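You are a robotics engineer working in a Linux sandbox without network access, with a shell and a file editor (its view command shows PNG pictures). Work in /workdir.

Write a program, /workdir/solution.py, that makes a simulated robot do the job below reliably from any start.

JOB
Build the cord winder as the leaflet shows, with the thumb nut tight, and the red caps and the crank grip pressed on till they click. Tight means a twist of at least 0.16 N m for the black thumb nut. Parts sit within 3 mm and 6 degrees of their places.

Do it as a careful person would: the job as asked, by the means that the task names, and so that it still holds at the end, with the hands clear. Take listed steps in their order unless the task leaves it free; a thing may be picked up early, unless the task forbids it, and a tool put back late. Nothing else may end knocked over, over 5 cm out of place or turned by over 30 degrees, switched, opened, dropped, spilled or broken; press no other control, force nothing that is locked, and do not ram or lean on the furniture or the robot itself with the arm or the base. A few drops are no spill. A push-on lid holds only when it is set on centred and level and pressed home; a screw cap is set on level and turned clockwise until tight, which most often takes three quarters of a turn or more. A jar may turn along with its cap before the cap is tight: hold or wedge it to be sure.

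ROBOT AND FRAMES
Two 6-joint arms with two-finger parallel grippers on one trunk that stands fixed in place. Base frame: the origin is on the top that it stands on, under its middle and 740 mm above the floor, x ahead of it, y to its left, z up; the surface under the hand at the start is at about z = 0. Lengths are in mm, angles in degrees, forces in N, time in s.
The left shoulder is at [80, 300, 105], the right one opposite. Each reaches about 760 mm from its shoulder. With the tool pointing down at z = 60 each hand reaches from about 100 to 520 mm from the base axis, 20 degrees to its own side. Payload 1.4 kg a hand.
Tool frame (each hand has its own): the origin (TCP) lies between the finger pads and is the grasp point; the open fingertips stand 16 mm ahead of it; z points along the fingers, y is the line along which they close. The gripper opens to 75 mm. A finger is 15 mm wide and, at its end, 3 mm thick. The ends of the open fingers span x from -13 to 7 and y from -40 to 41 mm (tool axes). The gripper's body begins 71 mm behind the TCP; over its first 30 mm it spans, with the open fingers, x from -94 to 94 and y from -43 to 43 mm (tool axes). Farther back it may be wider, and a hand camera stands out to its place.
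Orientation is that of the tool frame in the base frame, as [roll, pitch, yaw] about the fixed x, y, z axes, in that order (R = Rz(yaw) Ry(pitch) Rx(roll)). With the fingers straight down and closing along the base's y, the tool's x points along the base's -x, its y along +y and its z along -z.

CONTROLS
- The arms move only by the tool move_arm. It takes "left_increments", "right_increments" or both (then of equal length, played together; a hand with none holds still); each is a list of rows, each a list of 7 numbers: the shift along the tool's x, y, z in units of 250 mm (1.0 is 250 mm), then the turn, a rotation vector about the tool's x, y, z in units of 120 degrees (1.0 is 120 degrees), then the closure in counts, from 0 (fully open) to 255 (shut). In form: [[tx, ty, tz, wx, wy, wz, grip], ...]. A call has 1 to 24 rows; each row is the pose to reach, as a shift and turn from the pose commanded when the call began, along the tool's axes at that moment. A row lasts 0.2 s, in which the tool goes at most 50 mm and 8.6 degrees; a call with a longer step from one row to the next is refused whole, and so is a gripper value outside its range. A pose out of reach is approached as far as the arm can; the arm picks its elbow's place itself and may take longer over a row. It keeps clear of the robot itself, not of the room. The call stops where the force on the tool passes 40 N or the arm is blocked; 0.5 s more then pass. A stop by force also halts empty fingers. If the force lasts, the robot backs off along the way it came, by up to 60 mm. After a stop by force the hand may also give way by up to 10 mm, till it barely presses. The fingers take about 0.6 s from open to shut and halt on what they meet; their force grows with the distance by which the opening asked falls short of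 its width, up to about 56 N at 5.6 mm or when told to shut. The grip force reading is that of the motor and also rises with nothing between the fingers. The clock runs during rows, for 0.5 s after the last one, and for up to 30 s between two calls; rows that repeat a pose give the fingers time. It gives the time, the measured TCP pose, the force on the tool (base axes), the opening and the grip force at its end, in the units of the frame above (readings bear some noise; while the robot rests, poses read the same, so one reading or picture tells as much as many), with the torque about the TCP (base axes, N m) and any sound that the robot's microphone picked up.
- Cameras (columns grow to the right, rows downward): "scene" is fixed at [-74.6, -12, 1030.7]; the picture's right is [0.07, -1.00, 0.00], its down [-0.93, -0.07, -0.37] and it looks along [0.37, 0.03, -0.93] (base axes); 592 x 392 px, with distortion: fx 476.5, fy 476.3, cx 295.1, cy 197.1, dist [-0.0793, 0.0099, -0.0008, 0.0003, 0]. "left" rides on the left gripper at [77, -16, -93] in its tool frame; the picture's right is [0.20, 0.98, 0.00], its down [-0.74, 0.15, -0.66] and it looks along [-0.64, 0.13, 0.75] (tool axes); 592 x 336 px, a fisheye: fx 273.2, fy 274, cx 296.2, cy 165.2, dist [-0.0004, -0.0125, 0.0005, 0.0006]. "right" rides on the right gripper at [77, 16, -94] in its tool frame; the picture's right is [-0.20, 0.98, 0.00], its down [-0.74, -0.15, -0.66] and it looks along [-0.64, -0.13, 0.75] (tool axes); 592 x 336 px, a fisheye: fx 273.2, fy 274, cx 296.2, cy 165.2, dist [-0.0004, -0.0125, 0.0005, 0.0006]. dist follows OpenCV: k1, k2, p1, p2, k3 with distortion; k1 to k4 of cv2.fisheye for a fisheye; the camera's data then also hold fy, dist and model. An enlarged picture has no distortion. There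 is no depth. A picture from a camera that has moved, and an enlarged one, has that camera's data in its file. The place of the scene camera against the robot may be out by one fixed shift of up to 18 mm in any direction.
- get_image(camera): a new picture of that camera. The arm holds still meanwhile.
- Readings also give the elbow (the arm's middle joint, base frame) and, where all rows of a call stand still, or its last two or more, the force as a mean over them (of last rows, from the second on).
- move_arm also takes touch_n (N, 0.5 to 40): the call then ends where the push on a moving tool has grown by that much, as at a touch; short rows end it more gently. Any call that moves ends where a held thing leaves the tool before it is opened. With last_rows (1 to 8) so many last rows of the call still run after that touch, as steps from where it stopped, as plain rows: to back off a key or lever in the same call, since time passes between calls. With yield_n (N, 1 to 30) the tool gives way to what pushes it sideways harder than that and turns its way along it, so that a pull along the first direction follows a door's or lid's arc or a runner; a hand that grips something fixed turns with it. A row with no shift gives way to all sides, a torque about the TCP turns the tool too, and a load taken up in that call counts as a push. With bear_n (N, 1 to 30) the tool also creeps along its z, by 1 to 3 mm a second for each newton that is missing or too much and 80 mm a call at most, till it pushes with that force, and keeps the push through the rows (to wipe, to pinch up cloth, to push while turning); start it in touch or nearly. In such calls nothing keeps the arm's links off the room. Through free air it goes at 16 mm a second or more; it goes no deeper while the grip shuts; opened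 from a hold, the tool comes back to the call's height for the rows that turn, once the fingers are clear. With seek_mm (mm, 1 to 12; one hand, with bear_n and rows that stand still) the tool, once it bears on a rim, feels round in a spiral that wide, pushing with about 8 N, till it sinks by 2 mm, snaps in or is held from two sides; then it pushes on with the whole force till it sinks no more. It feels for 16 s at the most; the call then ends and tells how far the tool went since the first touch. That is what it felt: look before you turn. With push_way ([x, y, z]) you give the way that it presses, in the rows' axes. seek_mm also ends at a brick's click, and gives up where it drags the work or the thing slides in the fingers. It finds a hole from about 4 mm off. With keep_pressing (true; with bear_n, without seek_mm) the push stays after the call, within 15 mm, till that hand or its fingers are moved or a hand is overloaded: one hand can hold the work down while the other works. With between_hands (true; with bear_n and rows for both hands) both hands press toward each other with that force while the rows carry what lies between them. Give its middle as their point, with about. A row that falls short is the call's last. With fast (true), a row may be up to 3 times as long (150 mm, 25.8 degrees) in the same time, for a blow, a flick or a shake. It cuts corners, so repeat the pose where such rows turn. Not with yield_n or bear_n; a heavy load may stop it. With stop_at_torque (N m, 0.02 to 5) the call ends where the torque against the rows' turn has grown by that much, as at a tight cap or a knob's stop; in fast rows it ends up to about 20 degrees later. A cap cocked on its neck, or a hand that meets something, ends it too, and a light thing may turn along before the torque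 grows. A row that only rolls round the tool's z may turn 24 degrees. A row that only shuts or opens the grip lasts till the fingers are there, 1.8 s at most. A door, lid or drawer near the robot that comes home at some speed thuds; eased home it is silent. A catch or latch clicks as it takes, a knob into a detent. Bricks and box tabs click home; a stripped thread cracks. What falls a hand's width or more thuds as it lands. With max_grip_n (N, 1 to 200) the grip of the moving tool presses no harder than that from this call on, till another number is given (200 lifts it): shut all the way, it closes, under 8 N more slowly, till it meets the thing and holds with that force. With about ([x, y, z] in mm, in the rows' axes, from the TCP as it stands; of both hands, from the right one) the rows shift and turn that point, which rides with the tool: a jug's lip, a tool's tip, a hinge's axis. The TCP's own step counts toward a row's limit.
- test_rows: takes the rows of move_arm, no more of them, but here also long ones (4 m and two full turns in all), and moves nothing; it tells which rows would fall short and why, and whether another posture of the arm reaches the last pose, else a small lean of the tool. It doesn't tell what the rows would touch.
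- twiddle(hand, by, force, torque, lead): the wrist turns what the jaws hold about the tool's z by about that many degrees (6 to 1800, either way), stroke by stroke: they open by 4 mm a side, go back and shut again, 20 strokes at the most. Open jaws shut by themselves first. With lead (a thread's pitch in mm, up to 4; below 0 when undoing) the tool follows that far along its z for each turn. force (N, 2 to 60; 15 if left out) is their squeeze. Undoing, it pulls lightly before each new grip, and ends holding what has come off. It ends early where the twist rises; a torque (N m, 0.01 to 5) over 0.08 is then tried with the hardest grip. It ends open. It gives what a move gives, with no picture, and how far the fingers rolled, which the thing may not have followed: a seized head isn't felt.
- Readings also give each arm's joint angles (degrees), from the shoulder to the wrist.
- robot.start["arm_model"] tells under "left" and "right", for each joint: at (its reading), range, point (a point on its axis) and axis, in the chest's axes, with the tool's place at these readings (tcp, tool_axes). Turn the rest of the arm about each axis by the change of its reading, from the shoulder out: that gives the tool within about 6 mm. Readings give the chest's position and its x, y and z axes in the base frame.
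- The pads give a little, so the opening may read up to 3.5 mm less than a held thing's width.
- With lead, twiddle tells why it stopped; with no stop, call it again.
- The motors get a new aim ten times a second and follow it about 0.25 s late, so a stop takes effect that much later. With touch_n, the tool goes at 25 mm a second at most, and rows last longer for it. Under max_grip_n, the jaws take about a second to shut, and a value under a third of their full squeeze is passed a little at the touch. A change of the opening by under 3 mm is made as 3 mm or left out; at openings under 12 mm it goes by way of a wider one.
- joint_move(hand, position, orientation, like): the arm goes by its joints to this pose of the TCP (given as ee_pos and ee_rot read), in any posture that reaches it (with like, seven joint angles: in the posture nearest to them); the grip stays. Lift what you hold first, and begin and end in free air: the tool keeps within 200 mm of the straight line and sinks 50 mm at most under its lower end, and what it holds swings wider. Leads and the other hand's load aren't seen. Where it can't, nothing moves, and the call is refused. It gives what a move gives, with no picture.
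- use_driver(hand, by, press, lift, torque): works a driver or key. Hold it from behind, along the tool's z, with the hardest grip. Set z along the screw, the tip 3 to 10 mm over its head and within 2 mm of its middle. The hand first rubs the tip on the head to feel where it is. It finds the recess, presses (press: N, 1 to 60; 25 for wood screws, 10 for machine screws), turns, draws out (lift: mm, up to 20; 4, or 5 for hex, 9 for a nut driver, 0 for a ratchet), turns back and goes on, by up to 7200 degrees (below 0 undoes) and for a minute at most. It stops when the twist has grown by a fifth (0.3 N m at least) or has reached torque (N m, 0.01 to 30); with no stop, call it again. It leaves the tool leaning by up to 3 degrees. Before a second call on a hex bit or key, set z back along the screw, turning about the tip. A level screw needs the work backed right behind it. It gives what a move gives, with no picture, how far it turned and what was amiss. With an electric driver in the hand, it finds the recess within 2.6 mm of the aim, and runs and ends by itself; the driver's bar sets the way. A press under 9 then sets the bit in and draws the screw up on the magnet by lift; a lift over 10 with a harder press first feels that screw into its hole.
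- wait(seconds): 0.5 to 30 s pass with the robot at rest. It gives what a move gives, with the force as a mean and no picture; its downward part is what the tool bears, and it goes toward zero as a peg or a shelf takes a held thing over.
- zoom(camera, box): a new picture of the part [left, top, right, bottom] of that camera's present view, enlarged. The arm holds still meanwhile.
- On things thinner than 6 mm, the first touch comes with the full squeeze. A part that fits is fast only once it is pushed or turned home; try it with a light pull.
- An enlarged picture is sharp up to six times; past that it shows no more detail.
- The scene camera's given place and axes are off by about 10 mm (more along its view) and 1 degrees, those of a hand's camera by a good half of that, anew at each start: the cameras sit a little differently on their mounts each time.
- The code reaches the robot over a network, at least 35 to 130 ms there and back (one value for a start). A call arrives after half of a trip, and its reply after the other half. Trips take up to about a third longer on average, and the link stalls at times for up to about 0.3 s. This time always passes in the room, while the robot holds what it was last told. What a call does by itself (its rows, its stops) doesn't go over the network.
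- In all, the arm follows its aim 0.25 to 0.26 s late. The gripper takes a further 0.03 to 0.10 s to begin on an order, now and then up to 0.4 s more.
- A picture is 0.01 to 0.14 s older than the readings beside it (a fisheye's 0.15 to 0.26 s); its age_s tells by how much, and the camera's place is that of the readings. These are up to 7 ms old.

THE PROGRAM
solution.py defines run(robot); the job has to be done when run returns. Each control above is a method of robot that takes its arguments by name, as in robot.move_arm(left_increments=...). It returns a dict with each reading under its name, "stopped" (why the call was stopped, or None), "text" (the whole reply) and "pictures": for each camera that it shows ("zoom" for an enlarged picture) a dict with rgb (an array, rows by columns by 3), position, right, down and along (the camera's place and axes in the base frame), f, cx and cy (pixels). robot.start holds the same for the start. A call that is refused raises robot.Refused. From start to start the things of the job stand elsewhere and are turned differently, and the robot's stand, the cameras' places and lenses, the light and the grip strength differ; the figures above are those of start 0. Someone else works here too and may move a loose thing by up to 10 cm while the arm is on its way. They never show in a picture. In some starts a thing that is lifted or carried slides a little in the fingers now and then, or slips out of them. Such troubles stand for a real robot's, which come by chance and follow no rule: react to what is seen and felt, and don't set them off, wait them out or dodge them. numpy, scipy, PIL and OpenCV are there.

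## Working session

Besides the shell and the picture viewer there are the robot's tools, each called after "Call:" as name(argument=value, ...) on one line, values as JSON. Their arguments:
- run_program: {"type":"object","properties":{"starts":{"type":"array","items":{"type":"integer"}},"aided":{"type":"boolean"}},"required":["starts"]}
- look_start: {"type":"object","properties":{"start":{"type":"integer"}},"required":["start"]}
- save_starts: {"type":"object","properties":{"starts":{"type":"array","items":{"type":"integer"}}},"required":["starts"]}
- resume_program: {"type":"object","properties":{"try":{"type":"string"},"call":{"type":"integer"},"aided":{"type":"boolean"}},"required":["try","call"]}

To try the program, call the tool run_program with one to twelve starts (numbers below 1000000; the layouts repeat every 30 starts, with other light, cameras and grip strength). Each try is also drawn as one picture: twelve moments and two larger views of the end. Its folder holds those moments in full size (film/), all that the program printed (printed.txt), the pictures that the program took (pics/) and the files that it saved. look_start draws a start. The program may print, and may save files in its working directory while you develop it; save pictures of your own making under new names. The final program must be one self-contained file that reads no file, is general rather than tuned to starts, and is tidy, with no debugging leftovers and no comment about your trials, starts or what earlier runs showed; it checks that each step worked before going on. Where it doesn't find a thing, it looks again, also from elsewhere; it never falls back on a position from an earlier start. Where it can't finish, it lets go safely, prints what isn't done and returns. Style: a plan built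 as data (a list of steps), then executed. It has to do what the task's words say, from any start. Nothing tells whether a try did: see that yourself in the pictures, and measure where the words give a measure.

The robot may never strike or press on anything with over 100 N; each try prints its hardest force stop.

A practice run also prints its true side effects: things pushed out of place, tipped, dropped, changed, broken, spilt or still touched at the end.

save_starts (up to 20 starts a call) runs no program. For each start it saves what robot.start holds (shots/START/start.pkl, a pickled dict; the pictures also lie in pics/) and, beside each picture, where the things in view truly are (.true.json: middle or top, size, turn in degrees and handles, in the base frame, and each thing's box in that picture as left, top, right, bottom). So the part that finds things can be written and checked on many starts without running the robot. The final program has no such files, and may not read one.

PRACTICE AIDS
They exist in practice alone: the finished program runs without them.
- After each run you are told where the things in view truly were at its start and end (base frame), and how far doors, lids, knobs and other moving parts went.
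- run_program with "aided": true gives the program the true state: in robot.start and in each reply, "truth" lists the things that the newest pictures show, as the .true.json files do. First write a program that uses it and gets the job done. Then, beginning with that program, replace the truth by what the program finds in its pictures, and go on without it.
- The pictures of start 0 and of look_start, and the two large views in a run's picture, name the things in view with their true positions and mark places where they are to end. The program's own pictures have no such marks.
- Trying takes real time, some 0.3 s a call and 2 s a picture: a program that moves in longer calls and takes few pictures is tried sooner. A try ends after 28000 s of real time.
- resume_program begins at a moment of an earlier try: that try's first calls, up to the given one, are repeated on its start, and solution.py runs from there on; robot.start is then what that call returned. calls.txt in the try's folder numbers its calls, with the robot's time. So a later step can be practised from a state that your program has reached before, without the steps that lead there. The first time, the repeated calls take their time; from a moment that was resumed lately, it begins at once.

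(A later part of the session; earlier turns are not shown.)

```bash
cd /workdir && cat src/h_work.py
```

```text
# ------------------------------------------------------------------ taking a part and putting it down

# How far from the shaft a part has to stand for a hand to get at it once the reel is there.
REEL_SPACE = 130.0


def padded(body, margin):
    corners = body.corners()
    return np.vstack([corners + way * margin for way in np.vstack([np.eye(3), -np.eye(3)])])


def fine_fit(view, part, others, spread, reach, axes=np.eye(4)):
    """The fit of a part that is known to within reach; its colour helps if that is far."""
    others = view.near(part, others + view.hand)
    windows = narrowing(reach * view.scale(part.corners()).max())
    plain = part.kind.colour in ("white", "black") or part.kind.lying
    by_colour = windows if reach > 1.5 and not plain else []
    return Fit([(view, [part], others)], part.middle, spread, by_colour,
               windows[len(by_colour):] + [5, 4, 3, 2.5, 2, 2], axes, SLACK)


def along_sight(camera, point, rise):
    """The shift, along the camera's line of sight, that raises the point by so much."""
    ray = point - camera[:3, 3]
    return shift(*(ray * rise / ray[2]))


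def check_posture(view, table, part, merit):
    """Makes sure that no other posture of a loose part has clearly more merit in the view."""
    postures = part.kind.upright.postures
    if len(postures) > 1:
        rival = recognise([view], postures, part.pose[:3, 3], table.bodies([part]))
        dbg('rival', postures.index(rival.kind), rival.pose[:3, 3], '%.0f %.2f' % (heading(rival.pose[:2, 0]), rival.merit))
        if rival.merit > merit + 0.2:
            table.parts[table.parts.index(part)] = rival
            raise Trouble(f"the {part.kind.name} doesn't rest as it seemed to")


def locate(view, table, part, reach):
    """The pose of a loose part as the view shows it; the part is given up as lost if it doesn't."""
    others = table.bodies([part])
    found = fit_resting(view, part, others, reach)
    rough = along_sight(view.camera, found.middle, part.pose[2, 3] - found.pose[2, 3]) @ found.pose
    best = 0.42, rough if found.merit > FAIR_MERIT else None
    turn = 3 if part.kind.marks or part.kind.lying else 0.01
    for guess, doubt in ((found, 1), (part, 3), (part, 1.5), (part, 5)):
        fit = fine_fit(view, guess, others, [3, 3, 0.7, 0.3, 0.3, turn], doubt)
        if fit.quality > best[0] + 0.03:
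            best = fit.quality, fit.move @ guess.pose
        if best[0] > 0.62:
            break
    dbg('sight', part.kind.name, best[1] is not None and (best[1] - part.pose)[:3, 3], 'merit %.2f q %.2f' % (found.merit, best[0]))
    if best[0] < 0.6:
        check_posture(view, table, part, max(found.merit, FAIR_MERIT))
    if best[1] is None:
        table.lose(part)
        raise Trouble(f"the {part.kind.name} isn't where it was")
    return best[1]


def sight_loose(view, table, part, reach):
    """Brings a loose part's pose up to date; gives its foot as the arm sees it."""
    pose = locate(view, table, part, reach)
    moved = np.linalg.norm(pose[:2, 3] - part.pose[:2, 3])
    part.pose = shift(*pose[:2, 3], part.pose[2, 3]) @ spin(2, heading(pose[:2, 0]))
    if moved > 10:
        raise Trouble(f"the {part.kind.name} has been moved")
    return pose[:3, 3]


def check_neighbours(view, table, part):
    """Makes sure that the loose parts which the view shows around this one are still there."""
    for other in table.parts:
        near = np.linalg.norm(other.middle - part.middle) < 130 and other is not part
        if near and not other.fitted and view.clarity(other, table.bodies([other])) > 1.4:
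            locate(view, table, other, 12)


def centred(pose):
    """The nearest pose in the hand that the two flat pads allow: the axis midway between them."""
    turn = aligning(pose[:3, 2], unit(pose[:3, 2] * [1, 0, 1]))
    return motion(np.r_[0, -pose[1, 3], 0, turn], pose[:3, 3]) @ pose


# How far a held part may be from where it is thought to be, along and about axes of which y crosses
# the pads and z is the part's own: in a fresh hold, at a later look, and after a slide.
FRESH_HOLD = [0.8, 0.2, 1.2, 0.2, 0.5, 1]
SAME_HOLD = [0.05, 0.05, 1, 0.03, 0.03, 1]
SLID_HOLD = [4, 0.3, 6, 0.4, 10, 1]


def sight_held(arm, table, view, spread=SAME_HOLD):
    """Brings the pose of the part in the hand up to date."""
    load, tool, others = arm.load, arm.tool, table.bodies()
    if not arm.grips(load.kind):
        raise Trouble(f"the {load.kind.name} is no longer in the {arm.name} hand")
    start = tool @ (centred(load.pose) if spread is FRESH_HOLD else load.pose)
    axes = motion(np.r_[0, 0, 0, aligning(-tool[:3, 2], start[:3, 2])], np.zeros(3)) @ tool
    guesses = [(start, spread, reach) for reach in (0.5, 1.5, 3)]
    guesses += [(tool @ centred(inverse(tool) @ shift(z=-drop) @ start), SLID_HOLD, 4) for drop in (0, 4, 8, 13)]
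    best = -1.0, start
    for pose, doubt, reach in guesses:
        part = Part(load.kind, turned_to_marks(view, load.kind, pose, view.hand) if load.kind.marks else pose)
        fit = fine_fit(view, part, others, doubt, reach, axes)
        if fit.quality > best[0] + (0.15 if doubt is SLID_HOLD else 0.03):
            best = fit.quality, fit.move @ part.pose
            dbg('   slid?', 'q %.2f' % fit.quality) if doubt is SLID_HOLD else None
        if best[0] > 0.7:
            break
    dbg('held', 'q %.2f' % best[0], 'change', _step(inverse(tool) @ best[1] @ inverse(load.pose), load.pose[:3, 3]), 'at', (inverse(tool) @ best[1])[:3, 3], 'lean %.1f' % lean(best[1]), 'w', arm.opening)
    if best[0] < 0.3:
        raise Trouble(f"the {load.kind.name} can't be made out in the {arm.name} hand")
    load.pose = inverse(tool) @ best[1]


def pick(grasp, table):
    arm, part, kind = grasp.arm, grasp.part, grasp.part.kind

    def tool_for(foot, back):
        return grasp_pose(foot, kind, grasp.pick_bearing, grasp.tilt) @ shift(z=-back)

    travel(arm, table, tool_for(part.pose[:3, 3], HOVER))
    arm.set_opening(kind.width + PICK_PLAY, max_grip_n=200)
    view = arm.view(WIDE_BOX)
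    foot = sight_loose(view, table, part, 20)
    check_neighbours(view, table, part)
    arm.line(tool_for(foot, 16))
    foot = sight_loose(arm.view_of(padded(part, 5)), table, part, 5)
    arm.settle(tool_for(foot, 0), 1.8, 3)
    arm.set_opening(0)
    dbg('closed', arm.opening, arm.tool[:3, 3] - tool_for(foot, 0)[:3, 3])
    if not arm.grips(kind):
        arm.set_opening(kind.width + PICK_PLAY)
        table.lose(part)
        raise Trouble(f"the {arm.name} hand didn't get hold of the {kind.name}")
    table.parts.remove(part)
    arm.load = Part(kind.upright, inverse(arm.tool) @ shift(z=foot[2] - part.pose[2, 3]) @ part.pose @ kind.turn)
    arm.line(shift(z=25) @ arm.tool, free=False)
    sight_held(arm, table, arm.view_of(padded(arm.load.moved(arm.tool), 6)), FRESH_HOLD)


def upright_tool(load, foot, bearing):
    """The tool, facing along the bearing, with which the load is upright with its foot at that point."""
    tool = hand_pose((0, 0, 0), bearing, 0)
    held = tool @ load.pose
    return motion(np.r_[foot - held[:3, 3], aligning(held[:3, 2], UP)], held[:3, 3]) @ tool


def ways_down(load):
    """The load in each posture in which the hand can put it down, the best first.

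    Where that takes a steep tilt, it is put down leaning by a part of what would topple it.
    """
    level = load.pose @ spin(2, heading(load.pose[1, :2]) - 90) if len(load.kind.postures) > 1 else load.pose
    for posture in load.kind.postures:
        for roll in (0, 180)[:1 + posture.lying]:
            pose = level @ spin(2, roll) @ inverse(posture.turn)
            tilt, leeway = heading(-pose[[2, 0], 2]), 0.4 * heading((posture.height, posture.footprint))
            leaning = math.radians(np.clip(tilt - np.clip(tilt, -25, 41), -leeway, leeway))
            if abs(tilt) < 62:
                pose = motion([0, 0, 0, 0, -leaning, 0], pose[:3, 3]) @ pose
                yield Part(posture, pose @ shift(z=-abs(leaning) * posture.footprint / 2))


def free_place(arm, load, cloud):
    """A place on the table and a bearing for putting the load down, so that it can be taken again; or None."""
    places = np.array([(x, y, 0.0) for x in range(-100, 200, 15) for y in range(-310, 390, 15)
                       if math.dist((x, y), SHAFT) > REEL_SPACE + 15])
    room = cKDTree(cloud[:, :2]).query(places[:, :2])[0] - load.kind.radius
    merits = np.minimum(room, 60) - 0.2 * np.abs(np.linalg.norm(places[:, :2] - arm.foot, axis=1) - 330)

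    def rate(foot, bearing):
        tools = [upright_tool(load, foot + UP * z, bearing) for z in (0, 30)]
        if load.fallen:
            again = heading((tools[0] @ load.pose)[:2, 0]) + 180 if load.kind.lying else bearing
            tools += [grasp_pose(foot, load.kind, again, RIGHTING_TILT) @ shift(z=-back) for back in (0, HOVER)]
        return ease(arm, tools, load.kind.width + PICK_PLAY, cloud)

    for foot in places[np.argsort(-merits)][:80]:
        rating, bearing = best_bearing(arm.bearing_to(foot), lambda bearing: rate(foot, bearing))
        if rating > -8:
            return foot, bearing
    return None


def put_down(arm, table):
    """Puts the part in the hand down on a free place of the table, as nearly upright as the hold allows."""
    for load in ways_down(arm.load):
        place = free_place(arm, load, table.cloud())
        if place:
            break
    else:
        raise Trouble(f"there is no free place for the {arm.load.kind.name}")
    foot, bearing = place
    travel(arm, table, upright_tool(load, foot + UP * 25, bearing))
    arm.line(upright_tool(load, foot - UP * 3, bearing), pace=4, free=False)
    arm.relax()
    pose, arm.load = arm.tool @ load.pose, None
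    dbg('put down', load.kind.name, load.kind.upright.postures.index(load.kind), pose[:3, 3], 'lean %.1f' % lean(pose), 'bearing %.0f tilt %.0f' % (bearing, 180 - lean(arm.tool)))
    table.parts.append(Part(load.kind, shift(*pose[:2, 3]) @ spin(2, heading(pose[:2, 0]))))
    arm.set_opening(load.kind.width + PICK_PLAY)
    arm.line(shift(z=15) @ arm.tool @ shift(z=-20))


def set_aside(arms, table, parts, attempt):
    """Moves one of the parts to a place where it is easy to take, or else a part that is in the way."""
    beside = [other for other in table.parts if not other.fitted and other not in parts
              and any(math.dist(other.middle, part.middle) < other.kind.radius + 60 for part in parts)]
    grasp = choose_grasp(arms, table, parts, None, attempt) or choose_grasp(arms, table, beside, None, attempt)
    if not grasp:
        raise Trouble(f"no hand can take the {parts[0].kind.name}")
    dbg('ASIDE', grasp.part.kind.name, grasp.arm.name, grasp.part.pose[:2, 3], 'tilt', grasp.tilt, 'rating %.1f' % grasp.rating)
    make_room(arms, table, grasp.arm)
    pick(grasp, table)
    put_down(grasp.arm, table)
    if grasp.part in beside:
        raise Trouble(f"the {grasp.part.kind.name} was in the way")


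def from_shaft(part):
    return math.dist(part.pose[:2, 3], SHAFT)


def candidates(table, step):
    """The parts to choose from: one that hangs on the post already, else one that crowds the shaft, else all."""
    parts = table.loose(step.kind)
    if not parts:
        raise Trouble(f"no {step.kind.name} is to be found")
    hanging = [part for part in parts if math.dist(part.pose[:2, 3], step.pose(table, 0)[:2, 3]) < 5]
    return hanging or [part for part in parts if from_shaft(part) < REEL_SPACE] or parts


# ------------------------------------------------------------------ putting a part on its post

def rough_turn(view, reel, others):
    """By how many degrees the reel has turned, going by where its colours lie in the view."""
    corners = view.project(np.vstack([part.corners() for part in reel]))
    low, high = np.maximum(corners.min(0), 0), np.minimum(corners.max(0), view.size)
    pitch = 1.4 * view.scale(reel[-1].middle)
    pixels = np.stack(np.meshgrid(*[np.arange(a, b, pitch) for a, b in zip(low, high)]), -1).reshape(-1, 2)
    before = view.cast(others, pixels)[0]
    levels = {part.kind.colour: sample(view.colour(part.kind.colour), pixels) for part in reel}
    rest = 1 - np.max(list(levels.values()), axis=0)
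    table = np.array([levels.get(solid.colour, rest) for part in reel for solid in part.solids] + [rest])

    def agreement(turn):
        reach, owner = view.cast([part.moved(about_shaft(turn)) for part in reel], pixels)
        return table[np.where(reach < before, owner, -1), np.arange(len(pixels))].sum() - 0.4 * abs(turn)

    rough = max(range(-28, 29, 4), key=agreement)
    return max(range(rough - 2, rough + 3), key=agreement)


# How far the winder may be from where the arm takes it to be: at a first look and at a later one.
FIRST_LOOK = [2, 2, 1, 0.4, 0.4, 0.4]
LATER_LOOK = [0.5, 0.5, 0.15, 0.15, 0.15, 0.15]
SEATED = 2.5


def sight_fixture(arm, table, step, view, reach):
    """Ties the arm's frame to the winder, where the view shows it well, and notes how the reel is turned."""
    reel, end = table.reel(), step.pose(table, step.top)[:3, 3]
    windows = narrowing(reach * view.scale(end))
    rounds = windows, windows[-2:] + [5, 4, 3, 2.5, 2, 2]
    frame = [table.plate] + [part for part in table.parts if part.fitted and part not in reel]
    pieces = [Body([solid], part.pose) for part in reel for solid in part.solids]
    still = [piece for piece in pieces if np.linalg.norm(piece.corners().mean(0)[:2] - SHAFT) < 5]

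    def others(but):
        return view.hand + ([arm.load.moved(arm.tool)] if arm.load else []) + table.bodies(but + [table.leaflet])

    fit = Fit([(view, frame + still, others(frame + reel) + [piece for piece in pieces if piece not in still])],
              end, FIRST_LOOK if reach > 2 else LATER_LOOK, *rounds, slack=SLACK)
    dbg('fixture', 'q %.2f n %d' % (fit.quality, fit.count), _step(fit.move, end))
    if fit.quality < 0.4 or fit.count < 40:
        return
    arm.correct(inverse(fit.move), view)
    if reel:
        rough = rough_turn(view, reel, others(reel))
        table.turn_reel(rough)
        axis, play = np.r_[SHAFT, end[2]], 0.4 if step.carrier else 0.01
        fit = Fit([(view, reel, others(reel))], axis, [play, play, play / 4, play, play, 1.5], *rounds, slack=SLACK)
        turn = math.degrees(step_of(fit.move, axis)[5])
        dbg('   reel q %.2f' % fit.quality, _step(fit.move, axis), 'rough', rough)
        table.turn_reel(turn)
        arm.correct(about_shaft(turn) @ inverse(fit.move), view)


def height_on_post(view, table, step, part):
    """The height at which the view shows the part on its post; None if it doesn't."""
    on_post = inverse(step.pose(table, 0)) @ part.pose
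    best = 0.35, None
    for height in [on_post[2, 3], *np.arange(step.seat, step.top + 2, 4)]:
        guess = Part(part.kind, step.pose(table, height) @ spin(2, heading(on_post[:2, 0])))
        fit = fine_fit(view, guess, table.bodies([part]), [0.5, 0.5, 3, 1, 1, 2], 2.5)
        if fit.quality > best[0] + 0.03:
            best = fit.quality, height + step_of(fit.move, guess.middle)[2]
< truncated lines 300-403 >
...f.foot, np.clip(error, -1, 0.3) - error)
        dbg('RESTS', move[:3, 3])
        arm.load.pose = inverse(arm.tool) @ move @ arm.tool @ arm.load.pose

    def pass_gate(self, gate, within):
        """Takes the part through a height where it may catch; tries again, a little aside, if it does."""
        for aside in ((0, 0), (0, 0), (0, 0), (1.5, 0), (-1.5, 0), (0, 1.5), (0, -1.5), (3, 0), (-3, 0)):
            self.arm.line(self.tool_for(gate + GAP), pace=6, free=gate == self.step.top)
            self.centre(gate, within * np.array(aside), within)
            if self.plunge(gate):
                return
            self.rest_on(gate)
        raise Trouble(f"the {self.step.kind.name} doesn't go onto its post")

    def lower(self, height):
        """Takes the part down to the height, with a light push if it lags."""
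        for beyond in (1, 6, 12):
            self.arm.line(self.tool_for(height - beyond), pace=4, free=False)
            dbg('lowered to seat%+.1f: %+.1f' % (height - beyond - self.step.seat, self.height - self.step.seat), (self.foot - self.step.pose(self.table, 0)[:3, 3])[:2], 'F', self.arm.reply[self.arm.name + '_force'], 'w', self.arm.opening)
            if self.height < height + SEATED:
                return True
        return False

    def thread_on(self, spare):
        """Takes the part through its gates and as far down as it goes, but for so many mm."""
        for gate, within in self.step.gates:
            self.pass_gate(gate, within)
        if not self.lower(lowest_hold(self.step) + spare):
            self.look()
            if self.height > self.step.top - 3:
                raise Trouble(f"the {self.step.kind.name} sits on the end of its post")

    def press(self):
        """Pushes the part straight down, harder and harder, till it clicks."""
        start = self.foot
        for force in range(8, 33, 4):
            if self.clicked:
                return
            self.arm.push(self.foot, np.r_[0.4 * (start - self.foot)[:2], -force])
            dbg('pressed', force, '%+.1f' % (self.height - self.step.seat), (self.foot - start)[:2], 'F', self.arm.reply[self.arm.name + '_force'], 'lean %.1f' % lean(self.arm.tool @ self.arm.load.pose))

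    def let_go(self):
        """Opens the hand and lifts it; gives the part, which should now be on its seat."""
        arm, step, table = self.arm, self.step, self.table
        arm.relax()
        held, above = arm.tool @ arm.load.pose, self.tool_for(step.top + ABOVE)
        if step.carrier:
            dragged = wrap(heading(held[:2, 3] - SHAFT) - heading(step.pose(table, 0)[:2, 3] - SHAFT))
            table.turn_reel(dragged if abs(dragged) > 2.5 else 0)
        yaw = wrap(heading(held[:2, 0]), 60 if step.kind is ORANGE else 360)
        part = Part(step.kind, shift(*step.pose(table, step.seat)[:3, 3]) @ spin(2, yaw))
        arm.load = None
        table.parts.append(part)
        arm.set_opening(step.kind.width + RELEASE_PLAY)
        arm.line(shift(z=above[2, 3] - arm.tool[2, 3]) @ arm.tool)
        return part


def put_on(arms, table, step, attempt, pressed=False, spare=0.0):
    """Puts a part on its post and makes sure that it sits on its seat; gives the arm that did it."""
    fitting = Fitting(arms, table, step, attempt)
    try:
        fitting.thread_on(spare)
        if pressed:
            fitting.press()
    except Trouble:
        if fitting.arm.grips(step.kind):
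            raise
    part = fitting.let_go()
    above = sight_on_post(fitting.arm, table, step, part) - step.seat
    if above > SEATED:
        raise Trouble(f"the {step.kind.name} hangs {above:.0f} mm above its seat")
    if pressed and not fitting.clicked:
        raise Trouble(f"the {step.kind.name} hasn't clicked")
    part.pose = shift(z=-above) @ part.pose
    part.steps.append(step)
    return fitting.arm


def clear_and_put_on(arms, table, step, attempt):
    """First moves the small parts that would be hard to get at beside the reel."""
    for part in [part for part in table.parts if not part.fitted and not part.kind.marks]:
        if from_shaft(part) < REEL_SPACE:
            set_aside(arms, table, [part], attempt)
    put_on(arms, table, step, attempt)


def click_on(arms, table, step, attempt):
    put_on(arms, table, step, attempt, pressed=True)


def set_peg(arms, table, step, attempt):
    """Lets a peg slide the last bit, so as not to rock the disc, and makes sure that the others still stand."""
    others = table.fitted(PEG)
    arm = put_on(arms, table, step, attempt, spare=0.0 if attempt > 1 else 4.5)
    if others:
        travel(arm, table, lookout(arm, (*SHAFT, 60), 0, 25, 200))
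        view = arm.view(WIDE_BOX)
        sight_fixture(arm, table, step, view, 3)
    for peg in others:
        done = peg.steps[0]
        height = height_on_post(view, table, done, peg)
        if height is None or height > done.seat + SEATED:
            check_again(arm, table, done, peg)


def check_again(arm, table, step, part):
    """Looks at a fitted part from other sides; its step is undone if it is off its seat."""
    above = sight_on_post(arm, table, step, part) - step.seat
    if above > SEATED:
        part.steps.clear()
        raise Trouble(f"the {part.kind.name} has come {above:.0f} mm off its seat")
    part.pose = shift(z=-above) @ part.pose


# ------------------------------------------------------------------ turning the nut

PITCH = 1.25
NUT_OPENING = NUT.width + RELEASE_PLAY + 2
RUNNING_GRIP, RUNNING_TORQUE, TIGHT_TORQUE = 14.0, 0.15, 0.28


class Spanner:
    """Turns the nut about the shaft in strokes of one hand."""

    def __init__(self, arm, table, nut):
        self.arm, self.nut, self.own = arm, nut, arm.bearing_to(nut.middle)
        cloud = table.cloud([nut])

        def stroke_for(tilt):
            self.tilt = tilt
            ends = [next((swing for swing in np.arange(7, 80, 7.0)
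                          if ease(arm, [self.tool_for(way * swing)], NUT_OPENING, cloud) < -8), 84) - 7
                    for way in (1, -1)]
            return np.arange(ends[0], -ends[1] - 1, -7.0)

        self.stroke = stroke_for(max((20, 27, 15, 34), key=lambda tilt: len(stroke_for(tilt))))
        dbg('stroke', self.tilt, self.stroke[0], self.stroke[-1])

    def tool_for(self, swing):
        return grasp_pose(self.nut.pose[:3, 3], NUT, self.own + swing, self.tilt)

    @property
    def swing(self):
        return wrap(heading(-self.arm.tool[:2, 0]) - self.own)

    def turn(self, swings, squeeze, torque):
        """One stroke from a new grip; tells how far it went and whether the twist rose by the torque."""
        arm = self.arm
        back = np.linspace(self.swing, swings[0], int(abs(self.swing - swings[0]) / 7) + 2)[1:]
        arm.follow([arm.joints_for(self.tool_for(swing)) for swing in back], 45)
        arm.set_opening(0, max_grip_n=squeeze)
        try:
            if not arm.grips(NUT):
                raise Trouble("the hand doesn't get hold of the thumb nut")
            way = [arm.joints_for(shift(z=-2) @ self.tool_for(swing)) for swing in swings[1:]]
            stopped = not arm.follow(way, 45, free=False, stop_at_torque=torque)
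            went = swings[0] - self.swing
            dbg('turned by %.0f' % went, stopped, arm.reply[arm.name + '_torque'], arm.opening)
            arm.relax()
        finally:
            arm.set_opening(NUT_OPENING)
        return went, stopped

    def run_down(self, seat):
        """Turns the nut clockwise till a hard grip can't turn it on; tells whether it came to that."""
        for _ in range(int(3000 / np.ptp(self.stroke))):
            went, stopped = self.turn(self.stroke, RUNNING_GRIP, RUNNING_TORQUE)
            self.nut.pose[2, 3] = max(seat, self.nut.pose[2, 3] - PITCH * went / 360)
            while stopped:
                went, stopped = self.turn(np.arange(21, -22, -2.0), 200, TIGHT_TORQUE)
                if stopped and went < 9:
                    return True
        return False


def nearest_arm(arms, table, part):
    """The arm whose hand is nearest to the part; the other one makes room for it."""
    arm = min(arms, key=lambda arm: np.linalg.norm(arm.tool[:3, 3] - part.middle))
    make_room(arms, table, arm)
    return arm


def tighten(arms, table, step, attempt):
    """Screws the nut down and makes sure that it is tight on its seat."""
    nut = table.fitted(NUT)[0]
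    arm = nearest_arm(arms, table, nut)
    spanner = Spanner(arm, table, nut)
    travel(arm, table, shift(z=30) @ spanner.tool_for(0))
    arm.set_opening(NUT_OPENING)
    start = sight_on_post(arm, table, step, nut)
    arm.line(shift(z=30) @ spanner.tool_for(0))
    arm.line(spanner.tool_for(0))
    tight = spanner.run_down(step.seat)
    arm.line(shift(z=30) @ arm.tool)
    arm.line(shift(z=30) @ spanner.tool_for(0))
    height = sight_on_post(arm, table, step, nut)
    if not tight and height > max(start - 1, step.seat + 6):
        nut.steps.clear()
        raise Trouble("the thumb nut doesn't take the thread")
    if not tight or height > step.seat + SEATED:
        raise Trouble("the thumb nut isn't tight on its seat")
    nut.steps.append(step)


# ------------------------------------------------------------------ turning the crank to the front

CRANK_OPENING, CRANK_GRIP = GRIP.width + PICK_PLAY, 8.0
# The longest stroke, and how far the reel trails the soft arm in one (degrees).
CRANK_STROKE, CRANK_LAG = 68.0, 1.5


def crank_angle(table):
    return heading(table.fitted(YELLOW)[0].pose[:2, 0])


def crank_stroke(table, bearing):
    """Poses of a hand that holds the grip and turns the crank toward the front, as far as one stroke goes."""
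    tool = grasp_pose(table.fitted(GRIP)[0].pose[:3, 3] + 3 * UP, GRIP, bearing, 20)
    turn = -np.sign(crank_angle(table)) * min(abs(crank_angle(table)) + CRANK_LAG, CRANK_STROKE)
    return [about_shaft(turn * share) @ tool for share in np.linspace(0, 1, 9)]


def turn_crank(arm, table, step):
    """One stroke, between two looks. The hand bears down a little, so as not to pull at the grip."""
    grip, cloud = table.fitted(GRIP)[0], table.cloud(table.reel())
    liked = arm.bearing_to(grip.middle) + np.clip(crank_angle(table), -CRANK_STROKE, CRANK_STROKE) / 2
    _, bearing = best_bearing(liked, lambda bearing: ease(arm, crank_stroke(table, bearing)[::4], CRANK_OPENING, cloud))
    travel(arm, table, shift(z=35) @ crank_stroke(table, bearing)[0])
    arm.set_opening(CRANK_OPENING)
    check_again(arm, table, step, grip)
    stroke = crank_stroke(table, bearing)
    arm.line(shift(z=35) @ stroke[0])
    arm.settle(stroke[0], 1.5, 3)
    arm.set_opening(0, max_grip_n=CRANK_GRIP)
    start = arm.tool
    try:
        way = [arm.joints_for(shift(z=start[2, 3] - tool[2, 3] - 1.5) @ tool) for tool in stroke[1:]]
        arm.follow(way, 8, free=False)
        dbg('cranked', arm.opening, arm.tool[:3, 3] - stroke[-1][:3, 3], arm.tool[2, 3] - start[2, 3], 'F', arm.reply[arm.name + '_force'])
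        arm.relax()
    finally:
        table.turn_reel(heading((arm.tool @ inverse(start))[:2, 0]))
        arm.set_opening(CRANK_OPENING)
    arm.line(shift(z=35) @ arm.tool)
    check_again(arm, table, step, grip)


def crank_to_front(arms, table, step, attempt):
    """Turns the reel by its grip till it stands as in the leaflet's view from above."""
    grip = table.fitted(GRIP)[0]
    arm = nearest_arm(arms, table, grip)
    for strokes in range(6):
        dbg('CRANK at %.1f' % crank_angle(table))
        if abs(crank_angle(table)) < 1.5 + 0.3 * strokes:
            grip.steps.append(step)
            return
        turn_crank(arm, table, step)
    raise Trouble("the crank doesn't come to the front")


# ------------------------------------------------------------------ the plan

PIN_GATES = [(PIN_TOP, 0.7)]
SHAFT_GATES = [(SHAFT_TOP, 1.5), (126.7, 1.3)]
PEG_GATES = [(100.4, 3.0)]
THREAD_GATES = [(SHAFT_TOP, 0.7)]
CRANK_GATES = [(CRANK_TOP, 0.7)]
PLAN = [
    *[Step(f"grey roller {n}", put_on, ROLLER, None, at, PIN_GATES, 46.4) for n, at in enumerate(PINS, 1)],
    *[Step(f"red cap {n}", click_on, CAP, None, at, PIN_GATES, 76.9) for n, at in enumerate(PINS, 1)],
    Step("lower white ring", put_on, RING, None, SHAFT, SHAFT_GATES, 20.4),
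    Step("orange disc", clear_and_put_on, ORANGE, None, SHAFT, SHAFT_GATES, 30.4),
    *[Step(f"blue peg {n}", set_peg, PEG, ORANGE, at, [(STUD_TOP, 0.8)], 8.0)
      for n, at in enumerate(sorted(STUDS, key=lambda at: at[1] - at[0]), 1)],
    Step("yellow disc", put_on, YELLOW, None, SHAFT, SHAFT_GATES + PEG_GATES, 88.4),
    Step("upper white ring", put_on, RING, None, SHAFT, SHAFT_GATES, 116.4),
    Step("thumb nut on the shaft", put_on, NUT, None, SHAFT, THREAD_GATES, 134.3),
    Step("thumb nut tight", tighten, NUT, None, SHAFT, THREAD_GATES, 126.7),
    Step("green crank grip", click_on, GRIP, YELLOW, CRANK, CRANK_GATES, 8.5),
    Step("crank to the front", crank_to_front, GRIP, YELLOW, CRANK, CRANK_GATES, 8.5),
]
ATTEMPTS = 10


def undone(table):
    return [step for step in PLAN if not any(step in part.steps for part in table.parts)]


def empty_hands(arms, table):
    """Puts down what the hands still hold, and notes where they lost what they don't."""
    for arm in arms:
        if arm.load and arm.grips(arm.load.kind):
            arm.relax()
            put_down(arm, table)
        elif arm.load:
            dbg('LOST', arm.load.kind.name, arm.tool[:3, 3], arm.robot.get_image(camera="scene") and '')
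            arm.load = None
            table.hints.append(arm.tool[:3, 3] * [1, 1, 0])


def execute(arms, table, mishaps):
    """Does the plan's steps in their order; one that fails is tried again, up to a point."""
    attempts = dict.fromkeys(PLAN, 0)
    while undone(table) and max(attempts.values()) < ATTEMPTS:
        step = undone(table)[0]
        dbg(_save(arms, table, PLAN.index(step)))
        try:
            empty_hands(arms, table)
            find_missing(arms, table)
            step.action(arms, table, step, attempts[step])
        except mishaps as trouble:
            dbg('TROUBLE', trouble, '' if isinstance(trouble, Trouble) else _tb.format_exc())
            print(f"{step.name}: {trouble}")
            attempts[step] += 1


def stand_clear(arms, table, mishaps):
    for arm in arms:
        try:
            empty_hands([arm], table)
            park(arm, table)
        except mishaps as trouble:
            print(f"The {arm.name} hand can't stand clear: {trouble}")


def run(robot):
    arms, table = [Arm(robot, name) for name in SIDES], Table()
    mishaps = (Trouble, robot.Refused, ValueError)
    try:
        survey(arms, table)
    except mishaps as trouble:
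        print(f"Nothing is built: {trouble}")
        return
    execute(arms, table, mishaps)
    stand_clear(arms, table, mishaps)
    left = [step.name for step in undone(table)]
    print("Not done: " + ", ".join(left) if left else "The cord winder is built.")
```

```bash
cd /workdir && sed -n 292,410p src/h_work.py
```

```text
    """The height at which the view shows the part on its post; None if it doesn't."""
    on_post = inverse(step.pose(table, 0)) @ part.pose
    best = 0.35, None
    for height in [on_post[2, 3], *np.arange(step.seat, step.top + 2, 4)]:
        guess = Part(part.kind, step.pose(table, height) @ spin(2, heading(on_post[:2, 0])))
        fit = fine_fit(view, guess, table.bodies([part]), [0.5, 0.5, 3, 1, 1, 2], 2.5)
        if fit.quality > best[0] + 0.03:
            best = fit.quality, height + step_of(fit.move, guess.middle)[2]
        if best[0] > 0.65:
            break
    dbg('SEATED', step.name, 'q %.2f' % best[0], None if best[1] is None else '%+.1f' % (best[1] - step.seat))
    return best[1]


def sight_on_post(arm, table, step, part):
    """Finds at what height the part is on its post, looking again from elsewhere unless it is as low as
    expected. It is given up as lost if no look shows it there."""
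    expected, heights = part.pose[2, 3] - step.pose(table, 0)[2, 3], []
    for swing in (None, 25, -25):
        if swing:
            travel(arm, table, lookout(arm, part.middle, swing, 25, 215))
        on_post = inverse(step.pose(table, 0)) @ part.pose
        view = arm.view(WIDE_BOX) if swing else arm.view_of(padded(part, 25))
        sight_fixture(arm, table, step, view, 3 if swing else 2)
        part.pose = step.pose(table, 0) @ on_post
        height = height_on_post(view, table, step, part)
        if height is not None:
            heights.append(height)
            part.pose = shift(z=height - on_post[2, 3]) @ part.pose
            if height < expected + SEATED:
                return height
    if not heights:
        table.lose(part)
        raise Trouble(f"the {part.kind.name} isn't on its post")
    return heights[-1]


class Fitting:
    """Takes a part and brings it onto its post."""

    def __init__(self, arms, table, step, attempt):
        grasp = choose_grasp(arms, table, candidates(table, step), step, attempt)
        if not grasp:
            set_aside(arms, table, candidates(table, step), attempt)
            raise Trouble(f"the {step.kind.name} had to be moved to get a good hold of it")
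        dbg('STEP', step.name, grasp.arm.name, grasp.part.pose[:2, 3], 'tilt', grasp.tilt, 'bearings %.0f %.0f' % (grasp.pick_bearing, wrap(grasp.place_bearing)), 'rating %.1f' % grasp.rating)
        self.arm, self.bearing, self.table, self.step = grasp.arm, grasp.place_bearing, table, step
        make_room(arms, table, self.arm)
        pick(grasp, table)
        travel(self.arm, table, self.tool_for(step.top + ABOVE))
        view = self.arm.view(WIDE_BOX)
        sight_held(self.arm, table, view)
        sight_fixture(self.arm, table, step, view, 3)
        self.arm.heard = ""

    @property
    def foot(self):
        return carry(self.arm.tool, self.arm.load.pose[:3, 3])

    @property
    def height(self):
        return self.foot[2] - self.step.pose(self.table, 0)[2, 3]

    @property
    def clicked(self):
        return "snap" in self.arm.heard or "click" in self.arm.heard

    def tool_for(self, height):
        """The tool, near the planned bearing, with which the part is upright at this height."""
        load, foot = self.arm.load, self.step.pose(self.table, height)[:3, 3]
        tool = upright_tool(load, foot, self.bearing)
        if not load.kind.marks:
            return tool
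        askew = wrap(heading((tool @ load.pose)[:2, 0]) - wanted_yaw(self.table, load.kind), 60)
        return upright_tool(load, foot, self.bearing - askew)

    def look(self):
        arm, end = self.arm, self.step.pose(self.table, self.step.top)
        below = carry(end, [(x, y, -45) for x, y in around(25)])
        view = arm.view_of(np.vstack([padded(arm.load.moved(arm.tool), 4), below]))
        sight_held(arm, self.table, view)
        sight_fixture(arm, self.table, self.step, view, 1.5)

    def centre(self, gate, aside, within):
        """Nudges the wrist till a turn of the shoulder alone would take the part's foot through the gate."""
        for tries_left in range(6, -1, -1):
            self.look()
            target = self.step.pose(self.table, gate)[:3, 3] + carry(spin(2, self.bearing), (*aside, 0))
            slopes = self.arm.slopes(self.foot)[:, [1, 3, 4]]
            turns = np.linalg.solve(slopes, target - self.foot)
            misses = (np.abs(turns) * np.linalg.norm(slopes, axis=0))[1:]
            dbg('miss', misses * np.sign(turns[1:]), 'gap %.1f' % (self.height - gate))
            if np.linalg.norm(misses) < within + 0.05 * (6 - tries_left) or not tries_left:
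                return
            if misses.max() > 4 or self.height < gate + 1.5:
                self.arm.line(self.tool_for(gate + GAP + max(gate + 1.5 - self.height, 0)), pace=5, free=False)
            else:
                self.arm.nudge(np.r_[0, 0, 0, turns[1:] * (misses > 0.6 * within), 0])

    def plunge(self, gate):
        """Lowers the part at the gate, pushing harder if it seems to be part way in; tells whether it is through."""
        through = gate - min(5.5, 0.7 * (gate - self.step.seat))
        for depth, below in ((self.height - gate + 9, np.inf), (4, np.inf), (8, gate - 1)):
            if through <= self.height < below:
                self.arm.plunge(self.foot, depth)
                dbg('PLUNGE', self.step.name, gate, self.foot - self.step.pose(self.table, gate)[:3, 3], 'F', self.arm.reply[self.arm.name + '_force'], 'BLOCKED' * int(self.height > through))
        return self.height < through

    def rest_on(self, gate):
        """A part that rests on a gate is at its height; what the looks missed lies along the line of sight."""
        arm, error = self.arm, self.height - gate
        move = along_sight(arm.tool @ arm.mount, self.foot, np.clip(error, -1, 0.3) - error)
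        dbg('RESTS', move[:3, 3])
        arm.load.pose = inverse(arm.tool) @ move @ arm.tool @ arm.load.pose

    def pass_gate(self, gate, within):
        """Takes the part through a height where it may catch; tries again, a little aside, if it does."""
        for aside in ((0, 0), (0, 0), (0, 0), (1.5, 0), (-1.5, 0), (0, 1.5), (0, -1.5), (3, 0), (-3, 0)):
            self.arm.line(self.tool_for(gate + GAP), pace=6, free=gate == self.step.top)
```

```bash
cd /workdir && cat src/b_shapes.py src/d_arm.py
```

```text
# ------------------------------------------------------------------ the things of the job

SHAFT, SHAFT_TOP = (0.0, 55.0), 140.8
PINS, PIN_TOP = [(21.0, -85.0), (-21.0, -85.0)], 86.2
DISC_TOP = 8.0
STUDS, STUD_TOP = around(52.0, 30), 23.5
CRANK, CRANK_TOP = (-60.6, 0.0), 26.5

TABLE_TOP = Body([Solid(block((-210, -450, -20), (330, 540, 0)))], np.eye(4))
PLATE = [
    Solid(block((-64.9, -130, -1.5), (64.9, 130, 15.1), 4.2), "plate"),
    Solid(block((-41.9, -105.2, 5), (41.9, -64.8, 46.4), 3.4), "plate"),
    Solid(lathe([(14.9, 8), (14.9, 20.4)], SHAFT), "plate"),
    Solid(lathe([(6, 10), (6, 126), (5.3, 126.7)], SHAFT), "steel"),
    Solid(lathe([(3.9, 110), (3.9, SHAFT_TOP - 0.7), (3.2, SHAFT_TOP)], SHAFT), "steel"),
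    *[Solid(lathe([(4, 35), (4, PIN_TOP - 0.7), (3.3, PIN_TOP)], at), "steel") for at in PINS],
    *[Solid(lathe([(4.8, 15), (4.3, 16.2), (2.2, 17.4)], (x, y)), "steel") for x in (-54, 54) for y in (-119, 119)],
]
LEAFLET_WIDTH, LEAFLET_LEAN = 424.0, shift(z=3) @ spin(1, 30)
LEAFLET = [Solid(carry(LEAFLET_LEAN, block((-2, -215, -3), (2, 215, 303))))]


def disc(colour, hub_top):
    return [Solid(lathe([(74.3, 0), (75, 0.7), (75, DISC_TOP - 0.7), (74.3, DISC_TOP)]), colour),
            Solid(lathe([(15, 2), (15, hub_top - 0.7), (14.3, hub_top)]), colour), hole(6.4, hub_top)]


class Kind:
    """A kind of loose part. It stands on z = 0 and is gripped where it is width wide, with the
    fingertips at the height tips. It may also come to rest turned over by the angles in falls."""

    def __init__(self, name, count, width, tips, solids, falls=()):
        self.name, self.count, self.width, self.tips, self.solids = name, count, width, tips, solids
        corners = np.vstack([solid.points for solid in solids])
        self.radius, self.height = np.hypot(*corners[:, :2].T).max(), corners[:, 2].max()
        self.footprint = np.ptp(corners[corners[:, 2] < 0.1, 0])
        self.colour = solids[0].colour
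        self.marks = [solid for solid in solids if np.hypot(*solid.centre[:2]) > 5]
        self.upright, self.turn, self.lying = self, np.eye(4), False
        self.postures = [self] + [Fallen(self, degrees) for degrees in falls]


class Fallen(Kind):
    """A kind as it rests on its side, its top toward x, or upside down; turn is the upright kind's pose in it."""

    def __init__(self, upright, degrees):
        turn = spin(1, degrees) @ shift(z=-0.6 * upright.height)
        low, high = np.percentile(Body(upright.solids, turn).corners()[:, 2], (0, 100))
        turn = shift(z=-low) @ turn
        solids = [Solid(carry(turn, solid.points), solid.colour) for solid in upright.solids + [hole(4.7, 0)]]
        super().__init__(upright.name, 0, upright.width, max((high - low) / 2 - 6.5, 2.5), solids)
        self.upright, self.turn, self.lying, self.marks = upright, turn, degrees == 90, []


ROLLER = Kind("grey roller", 2, 34, 10, [
    Solid(lathe([(16.8, 0), (17, 0.2), (17, 6.7), (15, 15.01)]), "grey"),
    Solid(lathe([(15, 14.99), (17, 23.3), (17, 29.8), (16.8, 30)]), "grey", rim=29.8), hole(4.7, 29.3)], [90])
CAP = Kind("red cap", 2, 18, 3, [Solid(lathe([(8.7, 0), (9, 0.3), (9, 12.4), (6.8, 16)]), "red")], [90, 180])
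RING = Kind("white ring", 2, 30, 1.5, [
    Solid(lathe([(14.4, 0), (15, 0.6), (15, 9.4), (14.4, 10)]), "white", rim=10), hole(7.6, 10)])
PEG = Kind("blue peg", 6, 20, 26, [
    Solid(lathe([(10, 0), (10, 50)]), "blue"), Solid(lathe([(5.1, 45), (5.1, 58.5), (3.05, 62)]), "blue")], [90])
NUT = Kind("black thumb nut", 1, 35, 5, [
    Solid(lathe([(16.55, 7), (16.55, 18)]), "black", rim=18), Solid(lathe([(17.1, 6), (17.1, 16.3)]), "black"),
    Solid(lathe([(10, 0), (10, 7)]), "black"), hole(4.3, 18)], [90, 180])
GRIP = Kind("green crank grip", 1, 22, 12, [Solid(lathe([(10.8, 0), (11, 0.2), (11, 33), (8, 40)]), "green")], [90])
ORANGE = Kind("orange disc", 1, 30, 12, disc("orange", 32) + [
    Solid(lathe([(5, 2), (5, STUD_TOP - 3.3), (3.4, STUD_TOP)], at), "steel") for at in STUDS])
YELLOW = Kind("yellow disc", 1, 30, 11, disc("yellow", 28) + [hole(5.7, DISC_TOP, at) for at in STUDS] + [
    Solid(lathe([(3.6, 2), (3.6, CRANK_TOP - 0.8), (3, CRANK_TOP)], CRANK), "steel")])
KINDS = [ORANGE, YELLOW, PEG, GRIP, CAP, NUT, ROLLER, RING]


# ------------------------------------------------------------------ the hands

# Cross-sections of the finger on the +y side, from its tip to its root.
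FINGER_SECTIONS = np.array([
    [(5.97, 0, 16), (5.97, 3.01, 16), (-6.66, 0, 15.32), (-6.66, 2.6, 15.32)],
    [(6.25, 0.6, -10.65), (6.25, 7.39, -10.65), (-30.26, 1.12, -10.39), (-30.26, 5, -10.39)],
    [(6.66, 1.44, -47.82), (6.66, 22.47, -47.82), (-56.21, 2.48, -42.4), (-56.21, 8, -42.4)],
    [(6.01, 1.76, -61.94), (6.01, 24.4, -61.94), (-64.34, 3.28, -61.43), (-64.34, 20.4, -61.43)]])
FINGERS = {side: [Solid(FINGER_SECTIONS[k:k + 2].reshape(-1, 3) * [1, side, 1], "black" if k < 2 else None)
                  for k in range(3)] + [Solid(block((-94, side * 12 - 13, -80), (9, side * 12 + 13, -57)))]
           for side in (1, -1)}
# The web from the back of each finger to its slide, which the camera doesn't see.
WEB = np.array([(-30, 0, -8), (-30, 6, -8), (-94, 0, -54), (-94, 25, -54), (-30, 0, -57), (-30, 25, -57)])
WEBS = {side: [Solid(WEB * [1, side, 1])] for side in (1, -1)}
PALM = [Solid(block((-95, -46, -97), (9, 46, -62))), Solid(block((-95, -30, -200), (-13, 30, -95), 12))]
WRIST_MOTOR = Solid(block((-45, -35, -33), (98, 35, 110), 15))
FULL_OPENING = 75.0


def fingers(tool, opening, shapes=FINGERS):
    return [Body(shapes[side], tool @ shift(y=side * opening / 2)) for side in (1, -1)]


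def camera_solids(mount):
    """The camera at its place on the hand, and the bar that holds it."""
    case = carry(mount, block((-16, -16, -34), (16, 16, 3)))
    bar = np.vstack([carry(mount, block((-9, -9, -34), (9, 9, -20))), block((-20, -10, -144), (-10, 10, -126))])
    return [Solid(case), Solid(bar)]


# ------------------------------------------------------------------ one arm

# How far each joint trails its command while it slides (degrees).
JOINT_LAG = np.array([0.15, 0.45, 0.4, 0.3, 0.22, 0.2])
# The stiffness of each joint's servo (N m a radian).
JOINT_STIFFNESS = np.array([80, 80, 80, 11, 11, 11])
# How far a joint is sent back before a small move, so that it doesn't stick (degrees).
RUN_UP = 1.3
# How far the arm's calibration may go: its stand (shift, turn), joints 2 to 6, the hand (shift, turn)
# and the lean of its foot.
CALIBRATION_SPREAD = np.array([60, 60, 5, 20, 1, 1, 3, 3, 3, 1.5, 1.5, 2, 0.3, 0.3, 0.3, 0.4, 1.2])


class Trouble(Exception):
    """A step didn't work out; the text says what was seen or felt."""


class Arm:
    """Moves one arm in the working frame and takes pictures with its camera."""

    def __init__(self, robot, name):
        self.robot, self.name, self.side = robot, name, SIDES[name]
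        self.reply, self.lens = robot.start, robot.start["pictures"][name]
        self.aim, self.rest = self.reading(), self.joints
        self.bias, self.grip, self.heard = np.zeros(6), 0, ""
        camera = shift(*self.lens["position"])
        axes = np.array([self.lens[axis] for axis in ("right", "down", "along")]).T
        camera[:3, :3] = Rotation.from_matrix(axes).as_matrix()
        self.set_mount(inverse(self.aim) @ camera)
        self.grey = table_grey(self.lens["rgb"])
        self.set_calibration(np.zeros(len(CALIBRATION_SPREAD)))
        self.load = None

    def set_mount(self, mount):
        self.mount, self.solids = mount, PALM + camera_solids(mount)

    def set_calibration(self, values):
        self.calibration = values
        foot = np.array([60, 300 * self.side, 0])
        leaning = motion(np.radians([0, 0, 0, *values[15:], 0]), foot)
        self.stand = inverse(shift(*values[:3]) @ spin(2, values[3])) @ leaning
        self.foot = carry(self.stand, foot)[:2]
        self.offsets = np.r_[0, values[4:9]]
        self.hand = motion(np.r_[values[9:12], np.radians(values[12:15])], np.zeros(3))

    def correct(self, move, view):
        """Takes the arm, and the view that it has just taken, to be off by this move hereabouts."""
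        self.stand = move @ self.stand
        view.camera, view.hand = move @ view.camera, [body.moved(move) for body in view.hand]

    def reading(self):
        pose = shift(*self.reply[self.name + "_ee_pos"])
        pose[:3, :3] = Rotation.from_euler("xyz", self.reply[self.name + "_ee_rot"], degrees=True).as_matrix()
        return pose

    @property
    def joints(self):
        return solve_joints(self.side, self.reading())

    @property
    def opening(self):
        return self.reply[self.name + "_width"]

    @property
    def tool(self):
        return self.tool_at(self.joints)

    def tool_at(self, q):
        return self.stand @ links(self.side, q + self.offsets)[-1] @ self.hand

    def joints_for(self, tool):
        return solve_joints(self.side, inverse(self.stand) @ tool @ inverse(self.hand)) - self.offsets

    def bearing_to(self, point):
        """The direction in which the arm points when it reaches for the point."""
        return heading(point[:2] - self.foot)

    def reach_to(self, point):
        return np.linalg.norm(point[:2] - self.foot)

    def rows(self, poses):
        steps = [step_of(inverse(self.aim) @ pose, np.zeros(3)) for pose in poses]
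        return {self.name + "_increments":
                [[*(step[:3] / 250).tolist(), *(np.degrees(step[3:]) / 120).tolist(), self.grip] for step in steps]}

    def unfolded(self, joints):
        """Whether the arm keeps clear of itself at these joint angles, with some to spare."""
        poses = [links(self.side, q + [0, -1.5, 1.5, 0, 0, 0])[-1] for q in joints if q[2] > 122]
        return not poses or "fall short" not in self.robot.test_rows(**self.rows(poses))["text"]

    def command(self, path, **options):
        """Sends the joint angles of the path as rows. A stop on torque is told; any other is trouble."""
        poses = [links(self.side, q)[-1] for q in path]
        for first in range(0, len(poses), 24):
            self.reply = self.robot.move_arm(**self.rows(poses[first:first + 24]), **options)
            self.heard += str(self.reply.get("heard") or "")
            self.aim = poses[first:first + 24][-1]
            dbg('HEARD', self.reply["heard"]) if self.reply.get("heard") else None
            stopped = self.reply["stopped"] or ("out of reach" in self.reply["text"] and "out of reach")
            if stopped:
                dbg('STOPPED', stopped, self.opening, self.heard, self.tool[:3, 3], self.reply['text'] if 'reach' in stopped else '')
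                self.aim, self.rest = self.reading(), self.joints
                if "torque grew" in stopped:
                    return False
                raise Trouble(f"the {self.name} arm was stopped: {stopped}")
        return True

    def follow(self, waypoints, pace=30.0, free=True, **options):
        """Goes through joint waypoints by at most pace mm a row, making up for the joints' lag."""
        start = self.joints
        path, last = [], solve_joints(self.side, self.aim)
        for before, q in zip([start] + waypoints, waypoints):
            goal = q + self.bias + JOINT_LAG * np.clip((q - before) / 0.25, -1, 1)
            path += self.between(last, goal, pace)
            last = goal
        self.rest = waypoints[-1] + self.bias
        done = self.command(path + [last], **options)
        if done and free:
            moved = np.abs(waypoints[-1] - ([start] + waypoints)[-2]) > 0.8
            error = np.clip(waypoints[-1] - self.joints, -1.5, 1.5)
            self.bias = np.clip(self.bias + np.where(moved, 0.2, 0.05) * error, -0.7, 0.7)
        return done

    def relax(self):
        """Stops pushing: the aim comes back to where the arm is."""
        self.follow([self.joints], free=False)

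    def nudge(self, turns):
        """Turns some joints by small angles while the others stay."""
        self.rest = self.rest + turns
        goal = self.rest + JOINT_LAG * np.sign(turns)
        self.command([goal - RUN_UP * np.sign(turns)] * 3 + [goal] * 2)

    def plunge(self, point, depth):
        """Lowers a point that rides with the tool by a turn of the shoulder alone."""
        shoulder = np.eye(6)[1]
        start, self.rest = self.rest, self.rest - shoulder * depth / self.slopes(point)[2, 1]
        way = self.rest - start + shoulder * JOINT_LAG
        self.command([start + way * share for share in (0, 0.25, 0.45, 0.65, 0.85, 1, 1)])

    def push(self, point, force):
        """Sets the servos so that a point of the tool, which is in touch, pushes with this force (N)."""
        torques = force @ np.degrees(self.slopes(point)) / 1000
        goal = self.rest + np.degrees(torques / JOINT_STIFFNESS)
        self.command(self.between(solve_joints(self.side, self.aim), goal, 5.0) + [goal])

    def slopes(self, point):
        """How far a point that rides with the tool goes for a degree of each joint."""
        q, local = self.joints, carry(inverse(self.tool), point)
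        return np.array([carry(self.tool_at(q + turn), local) - point for turn in np.eye(6)]).T

    def between(self, first, last, pace):
        """Evenly spaced joint angles after first and up to last, no row longer than pace."""
        count = 1
        while True:
            path = [first + (last - first) * k / count for k in range(count + 1)]
            poses = [links(self.side, q)[-1] for q in path]
            steps = np.array([step_of(inverse(a) @ b, np.zeros(3)) for a, b in zip(poses, poses[1:])])
            longest = max(np.linalg.norm(steps[:, :3], axis=1).max() / pace,
                          np.degrees(np.linalg.norm(steps[:, 3:], axis=1).max()) / min(8.0, 2 + pace / 4))
            if longest <= 1:
                return path[1:]
            count = max(count + 1, int(count * longest))

    def line(self, goal, pace=10.0, free=True, **options):
        """Takes the tool straight to the goal."""
        start = self.tool
        step = step_of(goal @ inverse(start), start[:3, 3])
        count = int(max(np.linalg.norm(step[:3]) / 25, np.degrees(np.linalg.norm(step[3:])) / 8)) + 1
        waypoints = [self.joints_for(motion(step * k / count, start[:3, 3]) @ start) for k in range(1, count + 1)]
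        if min(map(joint_room, waypoints)) < -3:
            raise Trouble(f"the {self.name} arm can't reach that far")
        return self.follow(waypoints, pace, free, **options)

    def settle(self, goal, within, tries=4):
        """Goes to the goal and corrects till the tool is within so many mm of it."""
        for _ in range(tries):
            self.line(goal)
            if np.linalg.norm(self.tool[:3, 3] - goal[:3, 3]) < within:
                return

    def set_opening(self, opening, **options):
        self.grip = int(round(255 * (1 - np.clip(opening / FULL_OPENING, 0, 1))))
        self.command([solve_joints(self.side, self.aim)] * 2, **options)

    def grips(self, kind):
        return abs(self.opening + 1 - kind.width) < 3

    def pixels(self, points):
        """Where points of the working frame lie in the camera's plain picture."""
        local = carry(inverse(self.tool @ self.mount), np.atleast_2d(points))
        angle = np.minimum(np.arctan2(np.hypot(local[:, 0], local[:, 1]), local[:, 2]), 1.3)
        bent = angle * (1 + np.polyval([*self.lens["dist"][::-1], 0], angle ** 2))
        flat = unit(local[:, :2]) * bent[:, None]
        return flat * [self.lens["f"], self.lens["fy"]] + [self.lens["cx"], self.lens["cy"]]

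    def view(self, box):
        """An enlarged picture of the box."""
        reply = self.robot.zoom(camera=self.name, box=[float(edge) for edge in box])
        tool = self.tool
        hand = fingers(tool, self.opening) + [Body(PALM, tool)]
        return View(reply["pictures"]["zoom"], tool @ self.mount, hand, self.grey)

    def view_of(self, points, margin=8.0):
        """An enlarged picture that takes in the points, as far as the camera sees them."""
        size = np.array(self.lens["rgb"].shape[1::-1])
        pixels = np.clip(self.pixels(points), 0, size)
        low, high = pixels.min(0), pixels.max(0)
        half = np.clip((high - low).max() / 2 + margin, 45, size[1] / 2)
        middle = np.clip((low + high) / 2, half, size - half)
        return self.view(np.r_[middle - half, middle + half])

    def calibrate_camera(self):
        """Finds the camera's place on the hand from pictures of the fingers; tells whether it has."""
        views = []
        for opening in (FULL_OPENING, FULL_OPENING / 2):
            self.set_opening(opening)
            views.append(self.view((150, 70, 440, 336)))
        self.grey = table_grey(views[0].image)
        for view in views:
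            view.grey = self.grey
        tool, shots = self.tool, []
        for view in views:
            to_last = views[-1].camera @ inverse(view.camera)
            view.camera = views[-1].camera
            shots.append((view, [body.moved(to_last) for body in view.hand[:2]], []))
        fit = Fit(shots, views[-1].camera[:3, 3], [8, 8, 8, 0.5, 0.5, 0.5], (60, 45, 30, 20, 14, 10, 7))
        dbg('camera', self.name, 'q %.2f' % fit.quality)
        if fit.quality > 0.5:
            self.set_mount(inverse(fit.move @ tool) @ tool @ self.mount)
        return fit.quality > 0.5
```

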